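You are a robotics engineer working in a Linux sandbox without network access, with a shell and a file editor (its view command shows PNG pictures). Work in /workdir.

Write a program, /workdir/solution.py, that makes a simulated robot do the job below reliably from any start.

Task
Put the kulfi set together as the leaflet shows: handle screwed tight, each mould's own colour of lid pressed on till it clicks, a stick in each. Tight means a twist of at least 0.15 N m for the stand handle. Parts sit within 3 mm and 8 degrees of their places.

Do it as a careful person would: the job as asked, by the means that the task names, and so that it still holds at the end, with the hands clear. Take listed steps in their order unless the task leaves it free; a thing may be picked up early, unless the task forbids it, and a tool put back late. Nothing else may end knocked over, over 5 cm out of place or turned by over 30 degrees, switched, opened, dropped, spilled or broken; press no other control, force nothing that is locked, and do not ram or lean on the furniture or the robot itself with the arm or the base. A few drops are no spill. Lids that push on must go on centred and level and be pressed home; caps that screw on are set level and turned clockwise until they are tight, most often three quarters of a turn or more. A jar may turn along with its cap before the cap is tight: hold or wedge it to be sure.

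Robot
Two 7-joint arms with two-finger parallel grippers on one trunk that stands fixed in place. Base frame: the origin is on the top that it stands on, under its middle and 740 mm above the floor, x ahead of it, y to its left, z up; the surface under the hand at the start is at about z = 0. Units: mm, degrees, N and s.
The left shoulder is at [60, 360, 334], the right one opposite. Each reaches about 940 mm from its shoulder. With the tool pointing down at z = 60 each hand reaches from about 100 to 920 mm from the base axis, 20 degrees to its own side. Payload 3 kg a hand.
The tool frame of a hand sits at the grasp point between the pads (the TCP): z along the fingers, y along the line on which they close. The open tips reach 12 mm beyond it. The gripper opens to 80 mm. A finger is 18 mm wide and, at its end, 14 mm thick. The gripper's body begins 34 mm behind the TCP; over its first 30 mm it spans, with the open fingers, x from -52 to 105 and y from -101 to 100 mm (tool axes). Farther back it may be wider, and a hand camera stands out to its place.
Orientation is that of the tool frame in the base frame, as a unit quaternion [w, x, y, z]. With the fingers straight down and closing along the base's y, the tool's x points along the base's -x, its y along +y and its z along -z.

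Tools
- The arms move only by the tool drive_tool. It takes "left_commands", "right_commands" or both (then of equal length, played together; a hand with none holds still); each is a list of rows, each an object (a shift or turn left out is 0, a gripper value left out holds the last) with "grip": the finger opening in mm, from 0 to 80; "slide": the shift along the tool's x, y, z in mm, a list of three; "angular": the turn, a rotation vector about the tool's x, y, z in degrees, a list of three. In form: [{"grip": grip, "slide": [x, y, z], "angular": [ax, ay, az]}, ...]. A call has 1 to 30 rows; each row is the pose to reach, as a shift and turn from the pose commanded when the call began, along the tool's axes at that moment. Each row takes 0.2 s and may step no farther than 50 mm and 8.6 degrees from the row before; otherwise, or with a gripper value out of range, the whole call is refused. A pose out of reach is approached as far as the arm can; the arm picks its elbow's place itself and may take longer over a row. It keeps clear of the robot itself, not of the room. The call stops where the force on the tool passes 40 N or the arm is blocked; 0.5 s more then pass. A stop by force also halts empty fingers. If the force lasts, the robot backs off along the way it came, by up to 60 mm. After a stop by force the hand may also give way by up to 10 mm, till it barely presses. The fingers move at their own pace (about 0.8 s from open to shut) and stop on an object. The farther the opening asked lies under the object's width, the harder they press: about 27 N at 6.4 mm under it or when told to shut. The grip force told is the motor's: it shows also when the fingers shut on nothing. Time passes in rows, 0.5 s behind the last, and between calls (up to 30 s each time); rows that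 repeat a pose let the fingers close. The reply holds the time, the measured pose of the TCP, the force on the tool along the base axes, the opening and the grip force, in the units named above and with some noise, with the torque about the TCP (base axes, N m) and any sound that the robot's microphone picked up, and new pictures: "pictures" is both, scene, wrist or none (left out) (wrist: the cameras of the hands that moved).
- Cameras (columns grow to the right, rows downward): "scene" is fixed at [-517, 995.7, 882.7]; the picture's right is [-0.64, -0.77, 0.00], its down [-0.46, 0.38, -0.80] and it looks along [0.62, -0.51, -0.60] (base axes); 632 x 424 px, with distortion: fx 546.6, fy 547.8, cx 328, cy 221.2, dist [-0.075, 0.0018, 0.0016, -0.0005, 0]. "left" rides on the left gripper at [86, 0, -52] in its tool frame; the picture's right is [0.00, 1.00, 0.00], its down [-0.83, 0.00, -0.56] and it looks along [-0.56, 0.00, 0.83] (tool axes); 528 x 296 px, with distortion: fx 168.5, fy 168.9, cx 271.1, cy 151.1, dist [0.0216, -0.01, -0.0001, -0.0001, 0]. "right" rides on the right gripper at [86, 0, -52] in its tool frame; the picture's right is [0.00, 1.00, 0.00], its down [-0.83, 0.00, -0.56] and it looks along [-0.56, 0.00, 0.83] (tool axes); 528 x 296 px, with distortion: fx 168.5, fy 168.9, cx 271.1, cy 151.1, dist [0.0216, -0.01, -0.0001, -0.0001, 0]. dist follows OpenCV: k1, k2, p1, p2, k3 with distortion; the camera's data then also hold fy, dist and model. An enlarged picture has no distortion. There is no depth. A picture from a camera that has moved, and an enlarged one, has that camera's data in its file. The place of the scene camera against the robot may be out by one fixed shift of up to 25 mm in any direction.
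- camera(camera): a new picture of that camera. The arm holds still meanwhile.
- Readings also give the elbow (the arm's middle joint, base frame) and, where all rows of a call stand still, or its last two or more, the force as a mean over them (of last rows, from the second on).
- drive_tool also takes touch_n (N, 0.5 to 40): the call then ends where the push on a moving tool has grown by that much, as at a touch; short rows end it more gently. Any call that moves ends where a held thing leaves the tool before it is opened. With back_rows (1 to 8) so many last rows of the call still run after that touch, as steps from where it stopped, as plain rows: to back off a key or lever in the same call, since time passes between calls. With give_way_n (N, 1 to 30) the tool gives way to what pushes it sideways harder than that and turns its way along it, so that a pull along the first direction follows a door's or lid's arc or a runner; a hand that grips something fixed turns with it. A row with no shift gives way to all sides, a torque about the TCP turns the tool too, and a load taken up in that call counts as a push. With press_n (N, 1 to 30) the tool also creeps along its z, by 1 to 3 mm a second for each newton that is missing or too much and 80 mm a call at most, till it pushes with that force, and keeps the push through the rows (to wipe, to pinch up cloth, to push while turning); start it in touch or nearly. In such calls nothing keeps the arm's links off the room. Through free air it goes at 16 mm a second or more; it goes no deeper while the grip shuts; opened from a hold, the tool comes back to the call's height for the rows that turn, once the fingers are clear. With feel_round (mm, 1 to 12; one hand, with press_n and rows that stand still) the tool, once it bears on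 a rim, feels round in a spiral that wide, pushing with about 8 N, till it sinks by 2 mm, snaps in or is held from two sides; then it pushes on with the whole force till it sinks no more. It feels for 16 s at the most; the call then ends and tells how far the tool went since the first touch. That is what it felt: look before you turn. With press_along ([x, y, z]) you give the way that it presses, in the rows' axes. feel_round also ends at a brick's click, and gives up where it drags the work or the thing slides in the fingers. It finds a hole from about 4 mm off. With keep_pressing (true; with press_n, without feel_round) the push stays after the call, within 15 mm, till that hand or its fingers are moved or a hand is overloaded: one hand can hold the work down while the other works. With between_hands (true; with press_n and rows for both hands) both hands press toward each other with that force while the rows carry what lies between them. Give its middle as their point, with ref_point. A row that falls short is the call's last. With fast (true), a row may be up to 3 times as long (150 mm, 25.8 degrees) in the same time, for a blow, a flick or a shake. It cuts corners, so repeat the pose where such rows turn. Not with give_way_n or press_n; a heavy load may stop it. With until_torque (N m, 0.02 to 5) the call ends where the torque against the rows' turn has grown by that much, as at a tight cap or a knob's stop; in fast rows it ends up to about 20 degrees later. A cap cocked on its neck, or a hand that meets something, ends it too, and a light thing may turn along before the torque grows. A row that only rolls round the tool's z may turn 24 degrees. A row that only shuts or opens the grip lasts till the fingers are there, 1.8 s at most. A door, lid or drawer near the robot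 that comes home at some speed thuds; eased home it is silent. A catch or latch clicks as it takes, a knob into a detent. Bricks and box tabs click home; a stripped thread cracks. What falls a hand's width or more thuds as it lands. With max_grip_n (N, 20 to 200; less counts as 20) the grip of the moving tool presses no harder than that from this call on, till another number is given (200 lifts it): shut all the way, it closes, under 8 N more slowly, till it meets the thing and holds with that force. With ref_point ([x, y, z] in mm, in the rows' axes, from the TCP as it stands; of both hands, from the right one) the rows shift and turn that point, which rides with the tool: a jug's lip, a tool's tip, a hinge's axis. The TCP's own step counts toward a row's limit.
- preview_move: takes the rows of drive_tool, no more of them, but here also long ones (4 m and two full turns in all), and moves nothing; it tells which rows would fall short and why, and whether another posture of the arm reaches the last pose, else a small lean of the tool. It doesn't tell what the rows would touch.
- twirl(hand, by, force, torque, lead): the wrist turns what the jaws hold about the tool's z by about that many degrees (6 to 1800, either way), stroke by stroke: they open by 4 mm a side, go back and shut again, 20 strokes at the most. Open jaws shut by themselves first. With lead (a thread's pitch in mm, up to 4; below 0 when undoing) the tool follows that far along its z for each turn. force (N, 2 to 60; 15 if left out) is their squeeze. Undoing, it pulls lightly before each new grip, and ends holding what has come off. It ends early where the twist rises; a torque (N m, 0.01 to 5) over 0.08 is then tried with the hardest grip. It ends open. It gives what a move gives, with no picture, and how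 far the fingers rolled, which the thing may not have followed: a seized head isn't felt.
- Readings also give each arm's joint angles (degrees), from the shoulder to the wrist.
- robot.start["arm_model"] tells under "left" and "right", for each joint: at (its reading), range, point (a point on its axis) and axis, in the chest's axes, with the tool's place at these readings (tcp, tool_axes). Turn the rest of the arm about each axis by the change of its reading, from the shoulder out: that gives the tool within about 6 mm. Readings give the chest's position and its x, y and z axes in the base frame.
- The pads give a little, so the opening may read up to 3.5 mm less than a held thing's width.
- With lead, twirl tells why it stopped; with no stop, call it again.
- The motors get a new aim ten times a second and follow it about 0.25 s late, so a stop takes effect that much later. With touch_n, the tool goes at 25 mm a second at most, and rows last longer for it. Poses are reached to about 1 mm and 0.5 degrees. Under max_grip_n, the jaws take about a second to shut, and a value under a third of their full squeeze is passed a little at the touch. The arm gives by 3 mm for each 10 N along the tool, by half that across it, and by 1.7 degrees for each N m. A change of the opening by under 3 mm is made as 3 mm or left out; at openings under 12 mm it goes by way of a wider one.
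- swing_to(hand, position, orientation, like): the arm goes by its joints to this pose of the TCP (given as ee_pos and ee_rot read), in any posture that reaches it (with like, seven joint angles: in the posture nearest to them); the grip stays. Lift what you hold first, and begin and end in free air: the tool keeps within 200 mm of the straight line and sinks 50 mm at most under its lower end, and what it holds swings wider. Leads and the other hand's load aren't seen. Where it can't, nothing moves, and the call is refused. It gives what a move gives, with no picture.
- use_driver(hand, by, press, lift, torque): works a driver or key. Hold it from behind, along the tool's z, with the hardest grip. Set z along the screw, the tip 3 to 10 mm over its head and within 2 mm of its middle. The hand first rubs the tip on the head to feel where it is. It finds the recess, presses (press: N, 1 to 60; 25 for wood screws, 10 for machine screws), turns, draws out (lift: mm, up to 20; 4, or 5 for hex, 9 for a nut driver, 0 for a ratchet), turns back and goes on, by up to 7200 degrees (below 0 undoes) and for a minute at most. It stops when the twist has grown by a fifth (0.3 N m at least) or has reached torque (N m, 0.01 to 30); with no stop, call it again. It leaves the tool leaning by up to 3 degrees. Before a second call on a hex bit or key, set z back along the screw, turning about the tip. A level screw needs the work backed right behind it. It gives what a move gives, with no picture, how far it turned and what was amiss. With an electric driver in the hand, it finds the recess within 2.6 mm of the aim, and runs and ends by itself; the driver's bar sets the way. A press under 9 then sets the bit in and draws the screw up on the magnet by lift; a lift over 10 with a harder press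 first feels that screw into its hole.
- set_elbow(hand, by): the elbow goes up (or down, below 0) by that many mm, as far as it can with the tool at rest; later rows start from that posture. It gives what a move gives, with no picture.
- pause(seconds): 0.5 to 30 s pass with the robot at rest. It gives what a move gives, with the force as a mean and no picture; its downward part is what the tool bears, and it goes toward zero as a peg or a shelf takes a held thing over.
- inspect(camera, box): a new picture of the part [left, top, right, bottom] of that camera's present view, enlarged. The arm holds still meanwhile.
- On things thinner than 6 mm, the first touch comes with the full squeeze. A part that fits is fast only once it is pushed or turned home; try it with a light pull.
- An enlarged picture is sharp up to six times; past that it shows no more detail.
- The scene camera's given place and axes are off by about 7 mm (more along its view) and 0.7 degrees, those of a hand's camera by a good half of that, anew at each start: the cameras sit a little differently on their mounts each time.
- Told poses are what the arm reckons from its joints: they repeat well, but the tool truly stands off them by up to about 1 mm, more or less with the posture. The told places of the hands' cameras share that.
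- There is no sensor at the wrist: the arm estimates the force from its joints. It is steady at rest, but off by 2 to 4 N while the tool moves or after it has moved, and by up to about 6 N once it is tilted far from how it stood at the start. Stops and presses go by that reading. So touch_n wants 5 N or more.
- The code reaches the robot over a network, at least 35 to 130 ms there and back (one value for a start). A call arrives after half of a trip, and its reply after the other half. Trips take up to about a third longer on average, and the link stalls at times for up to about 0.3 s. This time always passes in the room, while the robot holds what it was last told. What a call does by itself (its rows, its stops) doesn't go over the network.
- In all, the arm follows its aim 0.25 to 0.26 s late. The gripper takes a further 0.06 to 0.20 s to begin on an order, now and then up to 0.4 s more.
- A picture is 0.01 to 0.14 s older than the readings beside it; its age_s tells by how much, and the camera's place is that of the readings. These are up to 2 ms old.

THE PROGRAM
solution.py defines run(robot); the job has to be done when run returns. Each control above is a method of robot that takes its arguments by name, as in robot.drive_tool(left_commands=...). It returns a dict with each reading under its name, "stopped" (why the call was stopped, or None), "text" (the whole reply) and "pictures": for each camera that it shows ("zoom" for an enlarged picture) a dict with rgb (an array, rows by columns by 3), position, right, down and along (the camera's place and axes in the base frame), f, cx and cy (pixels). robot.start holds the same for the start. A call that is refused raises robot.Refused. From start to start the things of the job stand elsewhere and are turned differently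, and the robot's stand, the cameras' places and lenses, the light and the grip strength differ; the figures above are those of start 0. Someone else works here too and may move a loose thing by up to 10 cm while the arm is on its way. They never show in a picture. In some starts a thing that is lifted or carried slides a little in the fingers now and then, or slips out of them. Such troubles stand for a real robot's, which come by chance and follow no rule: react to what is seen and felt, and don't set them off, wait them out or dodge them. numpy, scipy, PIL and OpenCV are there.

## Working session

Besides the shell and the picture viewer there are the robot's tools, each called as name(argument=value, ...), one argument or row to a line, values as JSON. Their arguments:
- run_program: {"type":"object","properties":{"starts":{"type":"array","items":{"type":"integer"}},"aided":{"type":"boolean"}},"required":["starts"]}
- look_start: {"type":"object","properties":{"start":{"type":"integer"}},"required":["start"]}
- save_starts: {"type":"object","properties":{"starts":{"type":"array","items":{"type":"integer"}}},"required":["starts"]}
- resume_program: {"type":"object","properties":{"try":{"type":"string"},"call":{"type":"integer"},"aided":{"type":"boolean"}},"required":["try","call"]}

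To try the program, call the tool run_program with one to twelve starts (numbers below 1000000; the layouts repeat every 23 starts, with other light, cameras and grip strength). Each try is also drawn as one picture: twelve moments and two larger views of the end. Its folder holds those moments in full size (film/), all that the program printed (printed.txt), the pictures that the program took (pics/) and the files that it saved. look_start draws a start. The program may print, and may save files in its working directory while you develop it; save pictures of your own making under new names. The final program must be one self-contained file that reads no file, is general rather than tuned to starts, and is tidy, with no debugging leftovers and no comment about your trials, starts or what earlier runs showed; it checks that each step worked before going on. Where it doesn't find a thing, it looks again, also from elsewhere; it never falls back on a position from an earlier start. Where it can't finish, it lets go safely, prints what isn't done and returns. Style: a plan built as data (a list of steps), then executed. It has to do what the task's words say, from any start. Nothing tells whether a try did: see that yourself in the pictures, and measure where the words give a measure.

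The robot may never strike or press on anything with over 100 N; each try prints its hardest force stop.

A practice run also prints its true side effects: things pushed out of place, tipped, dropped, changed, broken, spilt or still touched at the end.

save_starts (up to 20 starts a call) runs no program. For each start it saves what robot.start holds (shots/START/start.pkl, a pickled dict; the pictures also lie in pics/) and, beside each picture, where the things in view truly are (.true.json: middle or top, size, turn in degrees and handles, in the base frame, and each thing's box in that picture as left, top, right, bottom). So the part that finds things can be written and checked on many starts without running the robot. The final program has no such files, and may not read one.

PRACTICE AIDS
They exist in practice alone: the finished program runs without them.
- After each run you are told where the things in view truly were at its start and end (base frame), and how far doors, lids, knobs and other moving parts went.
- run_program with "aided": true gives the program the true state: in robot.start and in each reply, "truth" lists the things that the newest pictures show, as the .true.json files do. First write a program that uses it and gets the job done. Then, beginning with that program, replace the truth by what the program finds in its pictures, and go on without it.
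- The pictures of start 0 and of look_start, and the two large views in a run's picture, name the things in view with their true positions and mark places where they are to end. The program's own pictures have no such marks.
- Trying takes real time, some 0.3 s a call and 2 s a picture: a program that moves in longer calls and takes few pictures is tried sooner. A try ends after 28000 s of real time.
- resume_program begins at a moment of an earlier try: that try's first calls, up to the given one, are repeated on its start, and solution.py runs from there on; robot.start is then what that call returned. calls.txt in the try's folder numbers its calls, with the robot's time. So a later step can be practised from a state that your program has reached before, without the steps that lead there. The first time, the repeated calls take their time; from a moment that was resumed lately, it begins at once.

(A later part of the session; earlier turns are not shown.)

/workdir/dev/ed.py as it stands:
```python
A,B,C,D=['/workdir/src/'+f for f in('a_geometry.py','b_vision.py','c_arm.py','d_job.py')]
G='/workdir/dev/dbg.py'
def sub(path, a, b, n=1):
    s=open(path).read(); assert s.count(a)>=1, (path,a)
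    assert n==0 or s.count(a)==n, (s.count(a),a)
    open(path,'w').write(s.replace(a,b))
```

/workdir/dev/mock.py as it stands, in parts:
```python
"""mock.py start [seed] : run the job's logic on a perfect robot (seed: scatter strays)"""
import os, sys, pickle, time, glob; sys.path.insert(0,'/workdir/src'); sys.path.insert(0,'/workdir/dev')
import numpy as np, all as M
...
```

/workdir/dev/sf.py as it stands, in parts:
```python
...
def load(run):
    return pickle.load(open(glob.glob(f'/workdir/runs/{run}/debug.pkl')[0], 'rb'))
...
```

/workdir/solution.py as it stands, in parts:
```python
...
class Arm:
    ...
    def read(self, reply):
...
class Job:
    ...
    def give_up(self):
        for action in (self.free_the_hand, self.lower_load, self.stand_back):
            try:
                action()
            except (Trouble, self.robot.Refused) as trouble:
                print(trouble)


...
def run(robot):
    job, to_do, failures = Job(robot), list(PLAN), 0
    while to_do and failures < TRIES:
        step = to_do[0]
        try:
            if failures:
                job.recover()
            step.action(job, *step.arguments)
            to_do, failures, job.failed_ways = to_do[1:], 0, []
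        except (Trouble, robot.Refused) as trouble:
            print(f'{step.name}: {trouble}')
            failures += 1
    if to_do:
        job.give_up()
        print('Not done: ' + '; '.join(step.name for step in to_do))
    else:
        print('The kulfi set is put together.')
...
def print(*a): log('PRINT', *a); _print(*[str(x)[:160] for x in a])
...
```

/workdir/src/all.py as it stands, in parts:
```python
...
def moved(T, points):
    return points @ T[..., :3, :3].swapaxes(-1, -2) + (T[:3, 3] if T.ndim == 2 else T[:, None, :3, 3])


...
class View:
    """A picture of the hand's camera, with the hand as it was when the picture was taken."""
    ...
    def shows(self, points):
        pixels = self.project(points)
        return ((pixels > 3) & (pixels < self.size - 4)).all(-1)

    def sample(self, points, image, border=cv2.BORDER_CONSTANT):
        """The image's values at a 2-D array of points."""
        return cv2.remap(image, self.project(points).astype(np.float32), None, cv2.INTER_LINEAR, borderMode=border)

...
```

run_program(
  starts=[58,62,63,64,66,68,69,70,130,79],
)

```text
start 58: the program ran to its end; ended at 1121 s after 672 calls; force stops 0; side effects: none; picture: runs/038_start58/film.png
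truly, at the start (base frame, mm): kulfi stand base middle [263.0, 397.0, 37.0], turned -83.0 degrees; mould holder middle [456.0, 383.0, 11.0], turned -89.0 degrees; bamboo stick middle [90.0, 109.0, 67.0], turned -70.0 degrees; kulfi mould middle [375.0, 524.0, 43.0], turned -110.0 degrees; bamboo stick middle [102.0, 77.0, 67.0], turned -70.0 degrees; bamboo stick middle [114.0, 45.0, 67.0], turned -70.0 degrees; kulfi mould middle [299.0, 542.0, 43.0], turned -76.0 degrees; bamboo stick middle [125.0, 13.0, 67.0], turned -70.0 degrees; kulfi mould middle [281.0, 719.0, 43.0], turned -107.0 degrees; bamboo stick middle [137.0, -19.0, 67.0], turned -70.0 degrees; kulfi mould middle [351.0, 615.0, 43.0], turned -52.0 degrees; bamboo stick middle [149.0, -50.0, 67.0], turned -70.0 degrees; stand handle middle [59.0, 594.0, 44.0], turned -68.0 degrees; mould lid middle [173.0, 202.0, 10.0], turned -64.0 degrees; mould lid middle [307.0, 247.0, 10.0], turned -79.0 degrees; mould lid middle [283.0, 173.0, 10.0], turned -63.0 degrees
truly, at the end (base frame, mm): kulfi stand base middle [436.0, 412.0, 37.0], turned -85.0 degrees; mould holder middle [436.0, 412.0, 55.0], turned -25.0 degrees; kulfi mould middle [430.0, 468.0, 49.0], turned -106.0 degrees; bamboo stick middle [390.0, 381.0, 73.0], turned -114.0 degrees; kulfi mould middle [385.0, 437.0, 49.0], turned -146.0 degrees; bamboo stick middle [384.0, 437.0, 73.0], turned 22.0 degrees; kulfi mould middle [390.0, 380.0, 49.0], turned 107.0 degrees; bamboo stick middle [430.0, 467.0, 73.0], turned 106.0 degrees; kulfi mould middle [440.0, 357.0, 49.0], turned -135.0 degrees; bamboo stick middle [481.0, 443.0, 73.0], turned 69.0 degrees; kulfi mould middle [486.0, 388.0, 49.0], turned -132.0 degrees; bamboo stick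 middle [439.0, 356.0, 73.0], turned -53.0 degrees; kulfi mould middle [481.0, 444.0, 49.0], turned -12.0 degrees; bamboo stick middle [486.0, 388.0, 73.0], turned 15.0 degrees; stand handle middle [436.0, 412.0, 110.0], turned -163.0 degrees; mould lid middle [430.0, 468.0, 91.0], turned 15.0 degrees
slide the base clear of the arm: the stand is not where it was
The kulfi set is put together.

start 62: the program ran to its end; ended at 1026 s after 601 calls; force stops 0; side effects: none; picture: runs/038_start62/film.png
truly, at the start (base frame, mm): kulfi stand base middle [220.0, 337.0, 37.0], turned -102.0 degrees; mould holder middle [434.0, 390.0, 11.0], turned -95.0 degrees; kulfi mould middle [212.0, 563.0, 43.0], turned -60.0 degrees; bamboo stick middle [183.0, 87.0, 67.0], turned -101.0 degrees; kulfi mould middle [325.0, 558.0, 43.0], turned -87.0 degrees; bamboo stick middle [176.0, 53.0, 67.0], turned -101.0 degrees; kulfi mould middle [400.0, 575.0, 43.0], turned -87.0 degrees; bamboo stick middle [169.0, 20.0, 67.0], turned -101.0 degrees; kulfi mould middle [355.0, 670.0, 43.0], turned -111.0 degrees; bamboo stick middle [163.0, -14.0, 67.0], turned -101.0 degrees; kulfi mould middle [225.0, 758.0, 43.0], turned -104.0 degrees; bamboo stick middle [156.0, -47.0, 67.0], turned -101.0 degrees; kulfi mould middle [371.0, 741.0, 43.0], turned -119.0 degrees; bamboo stick middle [150.0, -80.0, 67.0], turned -101.0 degrees; mould lid middle [238.0, 176.0, 10.0], turned -91.0 degrees; mould lid middle [319.0, 198.0, 10.0], turned -70.0 degrees
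truly, at the end (base frame, mm): kulfi stand base middle [429.0, 453.0, 37.0], turned -104.0 degrees; mould holder middle [429.0, 453.0, 55.0], turned -104.0 degrees; kulfi mould middle [442.0, 507.0, 49.0], turned -13.0 degrees; bamboo stick middle [481.0, 468.0, 73.0], turned -18.0 degrees; kulfi mould middle [388.0, 492.0, 49.0], turned 39.0 degrees; bamboo stick middle [414.0, 399.0, 73.0], turned 36.0 degrees; kulfi mould middle [374.0, 438.0, 49.0], turned 109.0 degrees; bamboo stick middle [469.0, 415.0, 73.0], turned -42.0 degrees; kulfi mould middle [414.0, 399.0, 49.0], turned 156.0 degrees; bamboo stick middle [442.0, 507.0, 73.0], turned 50.0 degrees; kulfi mould middle [468.0, 415.0, 49.0], turned -165.0 degrees; bamboo stick middle [388.0, 492.0, 73.0], turned -49.0 degrees; kulfi mould middle [482.0, 468.0, 49.0], turned -96.0 degrees; bamboo stick middle [375.0, 438.0, 73.0], turned -4.0 degrees; stand handle middle [429.0, 453.0, 110.0], turned -161.0 degrees; mould lid middle [442.0, 507.0, 91.0], turned -34.0 degrees
The kulfi set is put together.

start 63: the program ran to its end; ended at 1019 s after 591 calls; force stops 0; side effects: none; picture: runs/038_start63/film.png
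truly, at the start (base frame, mm): kulfi stand base middle [253.0, 158.0, 37.0], turned -77.0 degrees; mould holder middle [454.0, 127.0, 11.0], turned -83.0 degrees; kulfi mould middle [292.0, 359.0, 43.0], turned -99.0 degrees; bamboo stick middle [191.0, -25.0, 67.0], turned -96.0 degrees; kulfi mould middle [409.0, 441.0, 43.0], turned -87.0 degrees; bamboo stick middle [187.0, -59.0, 67.0], turned -96.0 degrees; kulfi mould middle [253.0, 474.0, 43.0], turned -111.0 degrees; bamboo stick middle [184.0, -93.0, 67.0], turned -96.0 degrees; kulfi mould middle [332.0, 471.0, 43.0], turned -98.0 degrees; bamboo stick middle [180.0, -126.0, 67.0], turned -96.0 degrees; kulfi mould middle [406.0, 525.0, 43.0], turned -60.0 degrees; bamboo stick middle [176.0, -160.0, 67.0], turned -96.0 degrees; kulfi mould middle [403.0, 617.0, 43.0], turned -125.0 degrees; bamboo stick middle [173.0, -194.0, 67.0], turned -96.0 degrees; stand handle middle [184.0, 452.0, 44.0], turned -115.0 degrees; mould lid middle [277.0, -40.0, 10.0], turned -69.0 degrees
truly, at the end (base frame, mm): kulfi stand base middle [361.0, 112.0, 37.0], turned -73.0 degrees; mould holder middle [362.0, 112.0, 55.0], turned -73.0 degrees; kulfi mould middle [345.0, 166.0, 49.0], turned -47.0 degrees; bamboo stick middle [378.0, 60.0, 73.0], turned -73.0 degrees; kulfi mould middle [307.0, 126.0, 49.0], turned 135.0 degrees; bamboo stick middle [415.0, 99.0, 73.0], turned -28.0 degrees; kulfi mould middle [323.0, 72.0, 49.0], turned 158.0 degrees; bamboo stick middle [399.0, 153.0, 73.0], turned 29.0 degrees; kulfi mould middle [378.0, 59.0, 49.0], turned -129.0 degrees; bamboo stick middle [344.0, 166.0, 73.0], turned -74.0 degrees; kulfi mould middle [415.0, 100.0, 49.0], turned -69.0 degrees; bamboo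 stick middle [307.0, 126.0, 73.0], turned -38.0 degrees; kulfi mould middle [399.0, 153.0, 49.0], turned 165.0 degrees; bamboo stick middle [324.0, 72.0, 73.0], turned -127.0 degrees; stand handle middle [361.0, 112.0, 110.0], turned -168.0 degrees; mould lid middle [345.0, 166.0, 91.0], turned 57.0 degrees
The kulfi set is put together.

start 64: the program ran to its end; ended at 1044 s after 609 calls; force stops 0; side effects: none; picture: runs/038_start64/film.png
truly, at the start (base frame, mm): kulfi stand base middle [259.0, 328.0, 37.0], turned -99.0 degrees; mould holder middle [471.0, 421.0, 11.0], turned -81.0 degrees; kulfi mould middle [278.0, 504.0, 43.0], turned -97.0 degrees; bamboo stick middle [135.0, 89.0, 67.0], turned -79.0 degrees; kulfi mould middle [388.0, 578.0, 43.0], turned -119.0 degrees; bamboo stick middle [141.0, 55.0, 67.0], turned -79.0 degrees; kulfi mould middle [176.0, 687.0, 43.0], turned -67.0 degrees; bamboo stick middle [148.0, 22.0, 67.0], turned -79.0 degrees; kulfi mould middle [255.0, 597.0, 43.0], turned -89.0 degrees; bamboo stick middle [154.0, -12.0, 67.0], turned -79.0 degrees; kulfi mould middle [139.0, 765.0, 43.0], turned -97.0 degrees; bamboo stick middle [160.0, -45.0, 67.0], turned -79.0 degrees; kulfi mould middle [327.0, 688.0, 43.0], turned -60.0 degrees; bamboo stick middle [167.0, -78.0, 67.0], turned -79.0 degrees; stand handle middle [188.0, 578.0, 44.0], turned -68.0 degrees; mould lid middle [271.0, 145.0, 10.0], turned -104.0 degrees
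truly, at the end (base frame, mm): kulfi stand base middle [429.0, 459.0, 37.0], turned -98.0 degrees; mould holder middle [429.0, 459.0, 55.0], turned -98.0 degrees; kulfi mould middle [436.0, 514.0, 49.0], turned -17.0 degrees; bamboo stick middle [377.0, 438.0, 73.0], turned 16.0 degrees; kulfi mould middle [384.0, 493.0, 49.0], turned -71.0 degrees; bamboo stick middle [384.0, 494.0, 73.0], turned 103.0 degrees; bamboo stick middle [437.0, 515.0, 73.0], turned 102.0 degrees; kulfi mould middle [420.0, 404.0, 49.0], turned -173.0 degrees; bamboo stick middle [480.0, 481.0, 73.0], turned 25.0 degrees; kulfi mould middle [472.0, 425.0, 49.0], turned -164.0 degrees; bamboo stick middle [472.0, 425.0, 73.0], turned -12.0 degrees; kulfi mould middle [377.0, 438.0, 49.0], turned -178.0 degrees; bamboo stick middle [420.0, 404.0, 73.0], turned -60.0 degrees; stand handle middle [429.0, 459.0, 110.0], turned -88.0 degrees; mould lid middle [436.0, 514.0, 91.0], turned -67.0 degrees; mould lid middle [384.0, 493.0, 91.0], turned -64.0 degrees
The kulfi set is put together.

start 66: the program ran to its end; ended at 1040 s after 612 calls; force stops 0; side effects: none; picture: runs/038_start66/film.png
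truly, at the start (base frame, mm): kulfi stand base middle [253.0, 318.0, 37.0], turned -105.0 degrees; mould holder middle [461.0, 360.0, 11.0], turned -78.0 degrees; kulfi mould middle [165.0, 530.0, 43.0], turned -60.0 degrees; bamboo stick middle [193.0, 89.0, 67.0], turned -101.0 degrees; kulfi mould middle [324.0, 577.0, 43.0], turned -87.0 degrees; bamboo stick middle [186.0, 56.0, 67.0], turned -101.0 degrees; kulfi mould middle [254.0, 620.0, 43.0], turned -82.0 degrees; bamboo stick middle [179.0, 22.0, 67.0], turned -101.0 degrees; kulfi mould middle [336.0, 669.0, 43.0], turned -86.0 degrees; bamboo stick middle [173.0, -11.0, 67.0], turned -101.0 degrees; kulfi mould middle [167.0, 780.0, 43.0], turned -64.0 degrees; bamboo stick middle [166.0, -44.0, 67.0], turned -101.0 degrees; kulfi mould middle [477.0, 680.0, 43.0], turned -94.0 degrees; bamboo stick middle [159.0, -78.0, 67.0], turned -101.0 degrees; stand handle middle [152.0, 653.0, 44.0], turned -88.0 degrees; mould lid middle [264.0, 118.0, 10.0], turned -90.0 degrees
truly, at the end (base frame, mm): kulfi stand base middle [411.0, 501.0, 37.0], turned -105.0 degrees; mould holder middle [412.0, 501.0, 55.0], turned -105.0 degrees; kulfi mould middle [426.0, 555.0, 49.0], turned -9.0 degrees; bamboo stick middle [357.0, 486.0, 73.0], turned -9.0 degrees; kulfi mould middle [372.0, 541.0, 49.0], turned -35.0 degrees; bamboo stick middle [371.0, 541.0, 73.0], turned -59.0 degrees; kulfi mould middle [357.0, 486.0, 49.0], turned -97.0 degrees; bamboo stick middle [398.0, 447.0, 73.0], turned 36.0 degrees; kulfi mould middle [398.0, 447.0, 49.0], turned -173.0 degrees; bamboo stick middle [450.0, 461.0, 73.0], turned -62.0 degrees; kulfi mould middle [450.0, 461.0, 49.0], turned -127.0 degrees; bamboo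 stick middle [465.0, 515.0, 73.0], turned -3.0 degrees; kulfi mould middle [465.0, 515.0, 49.0], turned -60.0 degrees; stand handle middle [411.0, 501.0, 110.0], turned -97.0 degrees; mould lid middle [426.0, 555.0, 91.0], turned 77.0 degrees; mould lid middle [372.0, 541.0, 91.0], turned 54.0 degrees
press a yellow lid on mould 3: the fingers missed the yellow lid
The kulfi set is put together.

start 68: the program ran to its end; ended at 1026 s after 603 calls; force stops 0; side effects: none; picture: runs/038_start68/film.png
truly, at the start (base frame, mm): kulfi stand base middle [246.0, 252.0, 37.0], turned -72.0 degrees; mould holder middle [446.0, 260.0, 11.0], turned -88.0 degrees; kulfi mould middle [180.0, 495.0, 43.0], turned -96.0 degrees; bamboo stick middle [179.0, 76.0, 67.0], turned -99.0 degrees; kulfi mould middle [433.0, 441.0, 43.0], turned -121.0 degrees; bamboo stick middle [173.0, 42.0, 67.0], turned -99.0 degrees; kulfi mould middle [247.0, 486.0, 43.0], turned -118.0 degrees; bamboo stick middle [168.0, 8.0, 67.0], turned -99.0 degrees; kulfi mould middle [239.0, 573.0, 43.0], turned -121.0 degrees; bamboo stick middle [163.0, -25.0, 67.0], turned -99.0 degrees; kulfi mould middle [332.0, 545.0, 43.0], turned -127.0 degrees; bamboo stick middle [158.0, -59.0, 67.0], turned -99.0 degrees; kulfi mould middle [341.0, 611.0, 43.0], turned -73.0 degrees; stand handle middle [156.0, 582.0, 44.0], turned -117.0 degrees; mould lid middle [325.0, 87.0, 10.0], turned -103.0 degrees; mould lid middle [414.0, 46.0, 10.0], turned -90.0 degrees
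truly, at the end (base frame, mm): kulfi stand base middle [417.0, 211.0, 37.0], turned -71.0 degrees; mould holder middle [417.0, 211.0, 55.0], turned -131.0 degrees; kulfi mould middle [399.0, 265.0, 49.0], turned -120.0 degrees; bamboo stick middle [380.0, 170.0, 73.0], turned -137.0 degrees; kulfi mould middle [471.0, 201.0, 49.0], turned -90.0 degrees; bamboo stick middle [435.0, 159.0, 73.0], turned -84.0 degrees; kulfi mould middle [380.0, 169.0, 49.0], turned 152.0 degrees; bamboo stick middle [472.0, 201.0, 73.0], turned -42.0 degrees; kulfi mould middle [435.0, 159.0, 49.0], turned -179.0 degrees; bamboo stick middle [452.0, 253.0, 73.0], turned 18.0 degrees; kulfi mould middle [362.0, 222.0, 49.0], turned 66.0 degrees; bamboo stick middle [398.0, 265.0, 73.0], turned -61.0 degrees; kulfi mould middle [453.0, 254.0, 49.0], turned -95.0 degrees; bamboo stick middle [362.0, 222.0, 73.0], turned -41.0 degrees; stand handle middle [417.0, 211.0, 110.0], turned 137.0 degrees; mould lid middle [399.0, 265.0, 91.0], turned -50.0 degrees
press a green lid on mould 5: the fingers missed the green lid
The kulfi set is put together.

start 69: the program ran to its end; ended at 1045 s after 581 calls; force stops 0; side effects: none; picture: runs/038_start69/film.png
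truly, at the start (base frame, mm): kulfi stand base middle [261.0, 387.0, 37.0], turned -85.0 degrees; mould holder middle [452.0, 387.0, 11.0], turned -84.0 degrees; kulfi mould middle [273.0, 545.0, 43.0], turned -53.0 degrees; bamboo stick middle [114.0, 230.0, 67.0], turned -103.0 degrees; kulfi mould middle [390.0, 527.0, 43.0], turned -71.0 degrees; bamboo stick middle [106.0, 197.0, 67.0], turned -103.0 degrees; kulfi mould middle [240.0, 625.0, 43.0], turned -78.0 degrees; bamboo stick middle [98.0, 164.0, 67.0], turned -103.0 degrees; kulfi mould middle [382.0, 637.0, 43.0], turned -92.0 degrees; bamboo stick middle [90.0, 131.0, 67.0], turned -103.0 degrees; bamboo stick middle [82.0, 98.0, 67.0], turned -103.0 degrees; kulfi mould middle [321.0, 645.0, 43.0], turned -121.0 degrees; bamboo stick middle [75.0, 65.0, 67.0], turned -103.0 degrees; mould lid middle [359.0, 243.0, 10.0], turned -52.0 degrees; mould lid middle [429.0, 169.0, 10.0], turned -102.0 degrees; mould lid middle [266.0, 52.0, 10.0], turned -67.0 degrees
truly, at the end (base frame, mm): kulfi stand base middle [439.0, 416.0, 37.0], turned -100.0 degrees; mould holder middle [439.0, 416.0, 55.0], turned -100.0 degrees; kulfi mould middle [449.0, 471.0, 49.0], turned 33.0 degrees; bamboo stick middle [387.0, 397.0, 73.0], turned -106.0 degrees; kulfi mould middle [395.0, 453.0, 49.0], turned -16.0 degrees; bamboo stick middle [395.0, 452.0, 73.0], turned 95.0 degrees; kulfi mould middle [386.0, 397.0, 49.0], turned 140.0 degrees; bamboo stick middle [448.0, 471.0, 73.0], turned 37.0 degrees; kulfi mould middle [428.0, 361.0, 49.0], turned -169.0 degrees; bamboo stick middle [491.0, 435.0, 73.0], turned -15.0 degrees; kulfi mould middle [481.0, 380.0, 49.0], turned -103.0 degrees; bamboo stick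 middle [428.0, 361.0, 73.0], turned -75.0 degrees; kulfi mould middle [491.0, 435.0, 49.0], turned -97.0 degrees; bamboo stick middle [481.0, 380.0, 73.0], turned -88.0 degrees; stand handle middle [439.0, 416.0, 110.0], turned -79.0 degrees; mould lid middle [449.0, 471.0, 91.0], turned 51.0 degrees
The kulfi set is put together.

start 70: the program ran to its end; ended at 1040 s after 593 calls; force stops 0; side effects: none; picture: runs/038_start70/film.png
truly, at the start (base frame, mm): kulfi stand base middle [237.0, 322.0, 37.0], turned -124.0 degrees; mould holder middle [455.0, 429.0, 11.0], turned -89.0 degrees; kulfi mould middle [319.0, 512.0, 43.0], turned -126.0 degrees; bamboo stick middle [155.0, 135.0, 67.0], turned -100.0 degrees; kulfi mould middle [250.0, 499.0, 43.0], turned -89.0 degrees; bamboo stick middle [149.0, 102.0, 67.0], turned -100.0 degrees; kulfi mould middle [174.0, 628.0, 43.0], turned -72.0 degrees; bamboo stick middle [143.0, 68.0, 67.0], turned -100.0 degrees; kulfi mould middle [275.0, 587.0, 43.0], turned -71.0 degrees; bamboo stick middle [137.0, 35.0, 67.0], turned -100.0 degrees; kulfi mould middle [383.0, 685.0, 43.0], turned -99.0 degrees; bamboo stick middle [131.0, 1.0, 67.0], turned -100.0 degrees; kulfi mould middle [266.0, 785.0, 43.0], turned -64.0 degrees; bamboo stick middle [126.0, -32.0, 67.0], turned -100.0 degrees; stand handle middle [55.0, 557.0, 44.0], turned -110.0 degrees; mould lid middle [272.0, 109.0, 10.0], turned -55.0 degrees
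truly, at the end (base frame, mm): kulfi stand base middle [426.0, 447.0, 37.0], turned -124.0 degrees; mould holder middle [427.0, 448.0, 55.0], turned -64.0 degrees; kulfi mould middle [403.0, 498.0, 49.0], turned -83.0 degrees; bamboo stick middle [394.0, 401.0, 73.0], turned -116.0 degrees; kulfi mould middle [371.0, 452.0, 49.0], turned -34.0 degrees; bamboo stick middle [370.0, 452.0, 73.0], turned -4.0 degrees; kulfi mould middle [394.0, 401.0, 49.0], turned 162.0 degrees; bamboo stick middle [403.0, 498.0, 73.0], turned 66.0 degrees; kulfi mould middle [450.0, 397.0, 49.0], turned -135.0 degrees; bamboo stick middle [450.0, 398.0, 73.0], turned -71.0 degrees; kulfi mould middle [481.0, 443.0, 49.0], turned -98.0 degrees; bamboo stick middle [481.0, 443.0, 73.0], turned -10.0 degrees; kulfi mould middle [458.0, 494.0, 49.0], turned -163.0 degrees; bamboo stick middle [458.0, 494.0, 73.0], turned 10.0 degrees; stand handle middle [426.0, 447.0, 110.0], turned -152.0 degrees; mould lid middle [403.0, 498.0, 91.0], turned 84.0 degrees
The kulfi set is put together.

start 130: the program ran to its end; ended at 1075 s after 623 calls; force stops 0; side effects: none; picture: runs/038_start130/film.png
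truly, at the start (base frame, mm): kulfi stand base middle [248.0, 185.0, 37.0], turned -104.0 degrees; mould holder middle [448.0, 136.0, 11.0], turned -83.0 degrees; kulfi mould middle [190.0, 423.0, 43.0], turned -124.0 degrees; kulfi mould middle [470.0, 361.0, 43.0], turned -66.0 degrees; kulfi mould middle [322.0, 441.0, 43.0], turned -57.0 degrees; kulfi mould middle [272.0, 511.0, 43.0], turned -59.0 degrees; kulfi mould middle [164.0, 579.0, 43.0], turned -81.0 degrees; kulfi mould middle [454.0, 538.0, 43.0], turned -111.0 degrees; bamboo stick middle [79.0, -231.0, 67.0], turned -107.0 degrees; stand handle middle [211.0, 489.0, 44.0], turned -103.0 degrees; mould lid middle [268.0, 11.0, 10.0], turned -87.0 degrees; mould lid middle [424.0, -19.0, 10.0], turned -104.0 degrees; mould lid middle [350.0, -9.0, 10.0], turned -84.0 degrees; mould lid middle [259.0, -73.0, 10.0], turned -73.0 degrees; mould lid middle [357.0, -95.0, 10.0], turned -106.0 degrees; mould lid middle [450.0, -121.0, 10.0], turned -58.0 degrees
truly, at the end (base frame, mm): kulfi stand base middle [393.0, 139.0, 37.0], turned -105.0 degrees; mould holder middle [394.0, 139.0, 55.0], turned -105.0 degrees; kulfi mould middle [408.0, 194.0, 49.0], turned 180.0 degrees; bamboo stick middle [379.0, 84.0, 73.0], turned -107.0 degrees; kulfi mould middle [432.0, 99.0, 49.0], turned -53.0 degrees; bamboo stick middle [433.0, 99.0, 73.0], turned -57.0 degrees; kulfi mould middle [340.0, 124.0, 49.0], turned -175.0 degrees; bamboo stick middle [449.0, 154.0, 73.0], turned -25.0 degrees; kulfi mould middle [378.0, 85.0, 49.0], turned -176.0 degrees; bamboo stick middle [407.0, 194.0, 73.0], turned -91.0 degrees; bamboo stick middle [352.0, 178.0, 73.0], turned -95.0 degrees; bamboo stick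 middle [340.0, 124.0, 73.0], turned -92.0 degrees; stand handle middle [393.0, 139.0, 110.0], turned -171.0 degrees; mould lid middle [408.0, 194.0, 91.0], turned 48.0 degrees; mould lid middle [353.0, 178.0, 91.0], turned -166.0 degrees; mould lid middle [340.0, 124.0, 91.0], turned -149.0 degrees
The kulfi set is put together.

start 79: the program ran to its end; ended at 1134 s after 669 calls; force stops 0; side effects: none; picture: runs/038_start79/film.png
truly, at the start (base frame, mm): kulfi stand base middle [280.0, 317.0, 37.0], turned -105.0 degrees; mould holder middle [351.0, 70.0, 11.0], turned -137.0 degrees; kulfi mould middle [434.0, 405.0, 43.0], turned -148.0 degrees; bamboo stick middle [38.0, 221.0, 67.0], turned -126.0 degrees; kulfi mould middle [522.0, 368.0, 43.0], turned -168.0 degrees; bamboo stick middle [18.0, 194.0, 67.0], turned -126.0 degrees; kulfi mould middle [416.0, 573.0, 43.0], turned -139.0 degrees; bamboo stick middle [-2.0, 166.0, 67.0], turned -126.0 degrees; kulfi mould middle [468.0, 478.0, 43.0], turned -113.0 degrees; bamboo stick middle [-22.0, 139.0, 67.0], turned -126.0 degrees; kulfi mould middle [494.0, 598.0, 43.0], turned -168.0 degrees; bamboo stick middle [-42.0, 111.0, 67.0], turned -126.0 degrees; kulfi mould middle [565.0, 461.0, 43.0], turned -161.0 degrees; bamboo stick middle [-62.0, 84.0, 67.0], turned -126.0 degrees; stand handle middle [332.0, 607.0, 44.0], turned -103.0 degrees; mould lid middle [173.0, 181.0, 10.0], turned -132.0 degrees
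truly, at the end (base frame, mm): kulfi stand base middle [444.0, 283.0, 37.0], turned -103.0 degrees; mould holder middle [445.0, 283.0, 55.0], turned -103.0 degrees; bamboo stick middle [403.0, 321.0, 73.0], turned 35.0 degrees; kulfi mould middle [431.0, 230.0, 49.0], turned 149.0 degrees; bamboo stick middle [457.0, 338.0, 73.0], turned 27.0 degrees; kulfi mould middle [404.0, 321.0, 49.0], turned 167.0 degrees; bamboo stick middle [497.0, 298.0, 73.0], turned -90.0 degrees; kulfi mould middle [390.0, 267.0, 49.0], turned 120.0 degrees; bamboo stick middle [431.0, 229.0, 73.0], turned -44.0 degrees; kulfi mould middle [456.0, 338.0, 49.0], turned 124.0 degrees; bamboo stick middle [485.0, 244.0, 73.0], turned 35.0 degrees; kulfi mould middle [485.0, 245.0, 49.0], turned -159.0 degrees; bamboo stick middle [389.0, 267.0, 73.0], turned -53.0 degrees; stand handle middle [444.0, 283.0, 110.0], turned -120.0 degrees; mould lid middle [390.0, 267.0, 91.0], turned 137.0 degrees; mould lid middle [431.0, 230.0, 91.0], turned -117.0 degrees
The kulfi set is put together.
```

View /workdir/runs/038_start70/film.png

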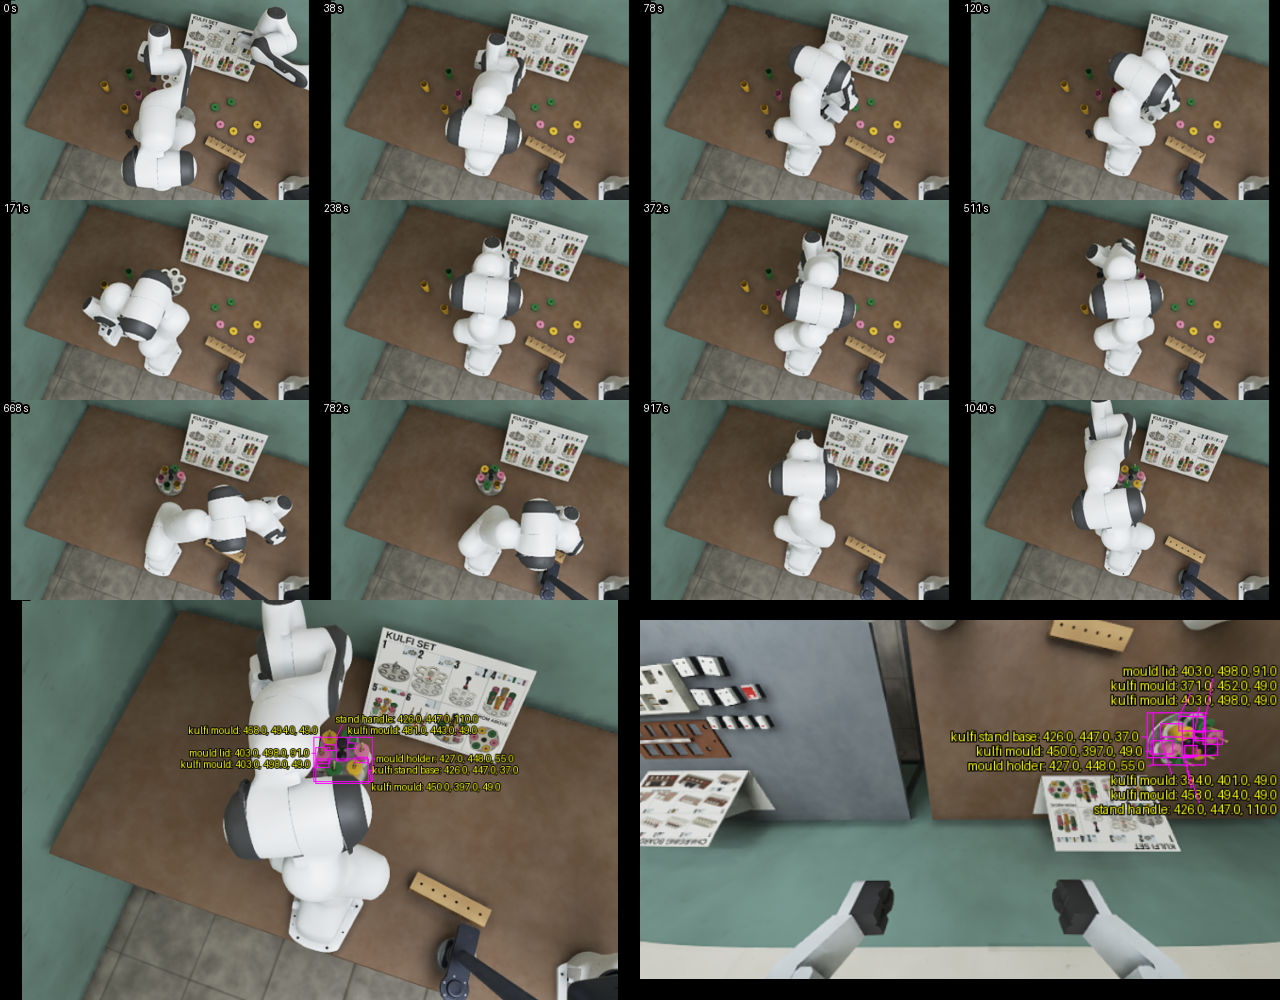

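```bash
cd /workdir; ls runs/038_start70/ runs/038_start70/film; cat dev/leaf.py | head -30; ls v | head -80 | tr '\n' ' '
```

```text
runs/038_start70/:
calls.txt
debug.pkl
film
film.png
log.txt
pics
printed.txt
solution.py

runs/038_start70/film:
00_0s.png
01_38s.png
02_78s.png
03_120s.png
04_171s.png
05_238s.png
06_372s.png
07_511s.png
08_668s.png
09_782s.png
10_917s.png
11_1040s.png
import pickle, numpy as np, cv2
ims=[]
for s in range(23):
    p=pickle.load(open(f'/workdir/shots/{s}/start.pkl','rb'))['pictures']['left']
    im=p['rgb'][::-1,::-1,::-1].copy()[:190]; cv2.putText(im,str(s),(5,20),0,.7,(0,255,255),2); ims.append(im)
ims.append(ims[0]*0)
cv2.imwrite('/workdir/v/b.png',np.vstack([np.hstack(ims[k:k+4]) for k in range(0,24,4)]))
a.png b.png c.png c1.py d.png h1.py h2.py h3.py k1.py k2.py k3.py k4.py k5.py k6.py k7.py k8.py k9.py m0.png m1.png m2.png m3.png polemodel.py s1.py s2.py 
```

```bash
cd /workdir && cat > dev/leaf2.py <<'EOF'
import sys, pickle, glob; sys.path.insert(0,'/workdir/src')
from all import *
tiles=[]
for f in sorted(glob.glob('/workdir/runs/03[78]_*/debug.pkl')):
    D=pickle.load(open(f,'rb')); S=D['stocks'][1]
    L=[T for k,T,c in S['things'] if k=='leaflet'][0]
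    u,w=np.meshgrid(np.linspace(215,-215,420),np.linspace(0.62,0.02,170))
    P=moved(L,np.stack([143*w,u,280*w],-1).reshape(-1,3)).reshape(170,420,3)
    best=None
    for p,g in S['views']:
        v=View(p,S['mount'],S['in_hand'],g); s=v.shows(P).mean()*v.sample(P,v.free).mean()/norm(v.eye-P[85,330])
        if best is None or s>best[0]: best=(s,v)
    im=best[1].sample(P,best[1].picture['rgb'])[...,::-1].copy(); cv2.putText(im,f.split('/')[-2][9:],(3,18),0,.6,(255,0,0),2); tiles.append(im[:,100:] if 0 else im)
cv2.imwrite('/workdir/v/b.png',np.vstack([np.hstack(tiles[k:k+4]) for k in range(0,20,4)]))
EOF
python3 dev/leaf2.py
```

```text
(no output)
```

View /workdir/v/b.png

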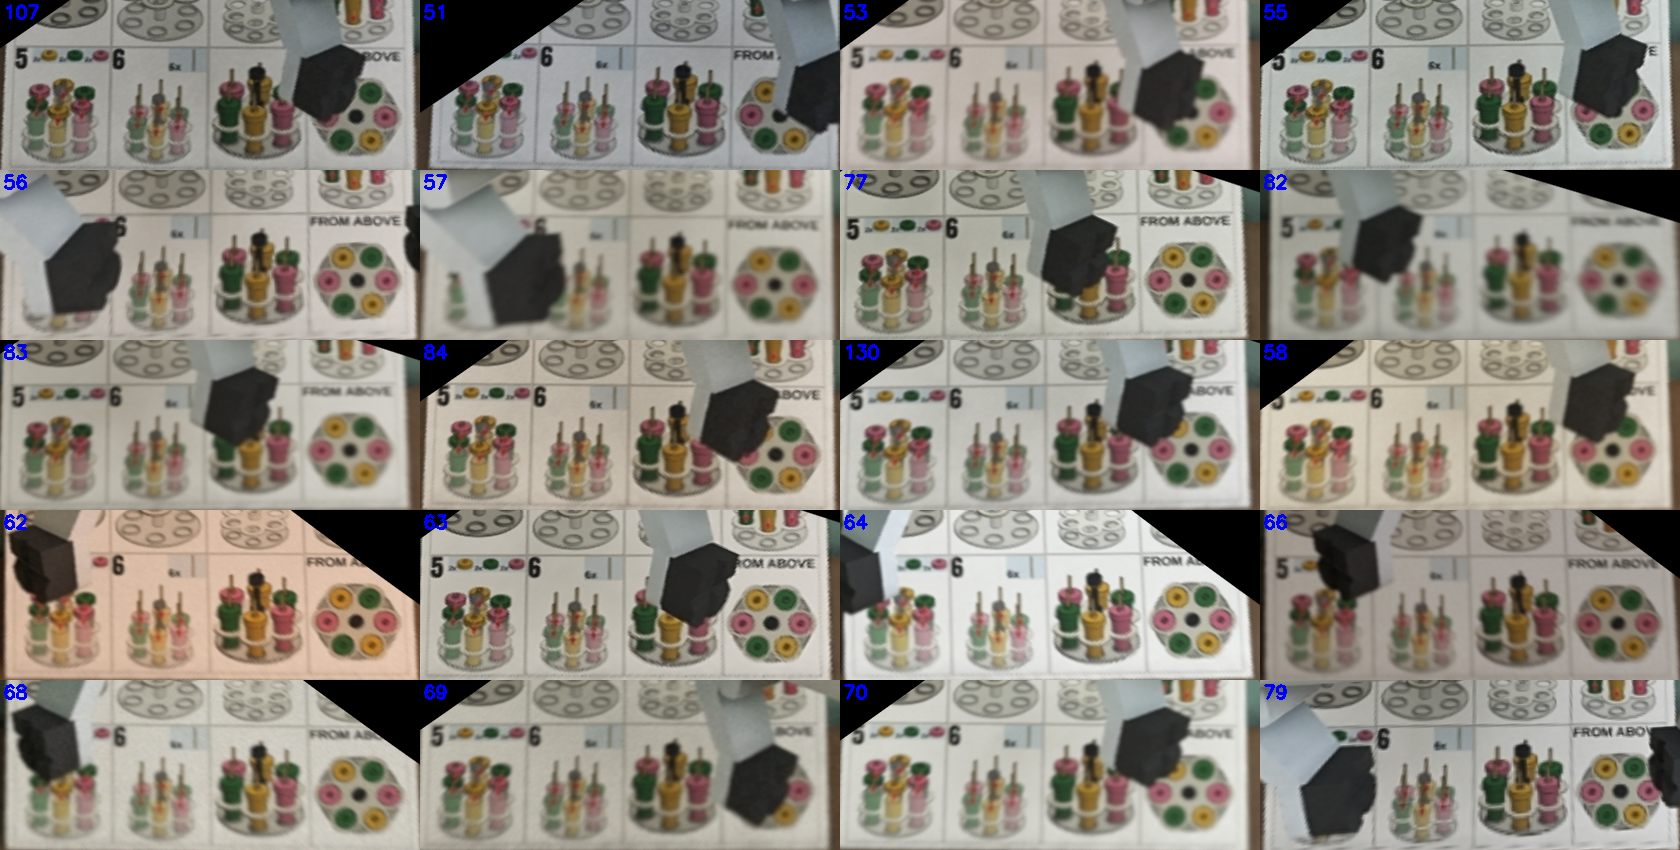

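```bash
cd /workdir && dev/build final && awk 'length>120{print FILENAME": "FNR}' solution.py; python3 -m pyflakes solution.py 2>&1 | head; python3 - <<'EOF'
import ast,re,collections
src=open('/workdir/solution.py').read(); t=ast.parse(src)
names=collections.Counter(re.findall(r'[A-Za-z_]\w*',src))
defs=set()
for n in ast.walk(t):
    if isinstance(n,(ast.FunctionDef,ast.ClassDef)): defs.add(n.name)
    if isinstance(n,ast.Name) and isinstance(n.ctx,ast.Store): defs.add(n.id)
    if isinstance(n,ast.Attribute) and isinstance(n.ctx,ast.Store): defs.add(n.attr)
    if isinstance(n,ast.alias): defs.add(n.asname or n.name)
print('used once:',[d for d in defs if names[d]==1])
for f in ast.walk(t):
    if isinstance(f,ast.FunctionDef):
        st={n.id for n in ast.walk(f) if isinstance(n,ast.Name) and isinstance(n.ctx,ast.Store)}|{a.arg for a in f.args.args}
        ld={n.id for n in ast.walk(f) if isinstance(n,ast.Name) and isinstance(n.ctx,ast.Load)}
        if st-ld-{'_','self'}: print(f.name,st-ld-{'_','self'})
EOF
grep -n -i -E "open\(|pickle|truth|start [0-9]|trial run|earlier run|debug|todo|print\(" solution.py | cut -c1-140; grep -n "#" solution.py | grep -v -- "-----" | cut -c1-170
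```

```text
1834 src/all.py
python3.13: No module named pyflakes
used once: ['__str__', 'run']
edges {'eye'}
1795:                print(trouble)
1828:            print(f'{step.name}: {trouble}')
1832:        print('Not done: ' + '; '.join(step.name for step in to_do))
1834:        print('The kulfi set is put together.')
239:        self.stray = False  # whether it has left the place where it was laid out
324:LIKELY, SURE = 0.25, 0.25  # the least likeness of a good guess, and the least quality of a good fit
325:EMPTY = 0.25  # a hole of a lower shade than this has no stick in it
692:    return thing if quality >= (0.46 if kind == 'stick' else SURE) else None  # any straight edge fits half a stick
787:        self.load = self.hold = self.width = None  # what it carries, its pose in the hand, its width there
896:# A pose that the hand can come down to, or to `rise` over it; `turn` tells which of a part's equal poses it serves.
1033:PARTS = {  # the grip's force; how far over its place a part is measured, first meets anything, may come to rest,
1034:    # and may be let go; how far over the table it may be let go; how far it may slide down in the fingers
1042:SEARCHES = {  # the poses in which a thing may stand, and the heights at which it is looked for
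1050:PATTERN = ('pink', 'green', 'yellow') * 2  # anticlockwise, from the seat on the leaflet's right
1058:# How a load may have moved in the fingers: the picture's margin, then the search and the spread of its fit.
1067:CLEAR_OF_ARM, EASY_REACH = (200, 220), (365, 385)  # the least and the wanted distance from the shoulder's axis
1068:DETOUR = 20  # the cost of putting a part down and taking it anew
1109:        self.stand = {}  # the base and what is fitted on it, by kind or by (kind, seat)
1111:        self.leads = []  # where the part last handled came from and was to go
1115:    # ---- moving
1154:    # ---- taking stock
1281:    # ---- measuring
1336:        if thing.kind == 'stick':  # it is seen end on, and sliding along itself does not move its tip off the hole
1346:    # ---- handling
1550:    # ---- the steps
1745:    # ---- when things go wrong
```

```bash
cd /workdir && python3 - <<'EOF'
import sys; sys.path.insert(0,'dev')
from ed import *
sub(D,"""        except (Trouble, robot.Refused) as trouble:
            print(f'{step.name}""","""        except (Trouble, robot.Refused, ValueError) as trouble:  # the last: nothing to measure or to choose from
            print(f'{step.name}""")
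sub(D,"except (Trouble, self.robot.Refused) as trouble:","except (Trouble, self.robot.Refused, ValueError) as trouble:")
EOF
dev/build final && awk 'length>120' solution.py; tail -22 solution.py
```

```text
1834 src/all.py
    Step('take the hand clear', Job.stand_back),
]
TRIES = 8


def run(robot):
    job, to_do, failures = Job(robot), list(PLAN), 0
    while to_do and failures < TRIES:
        step = to_do[0]
        try:
            if failures:
                job.recover()
            step.action(job, *step.arguments)
            to_do, failures, job.failed_ways = to_do[1:], 0, []
        except (Trouble, robot.Refused, ValueError) as trouble:  # the last: nothing to measure or to choose from
            print(f'{step.name}: {trouble}')
            failures += 1
    if to_do:
        job.give_up()
        print('Not done: ' + '; '.join(step.name for step in to_do))
    else:
        print('The kulfi set is put together.')
```

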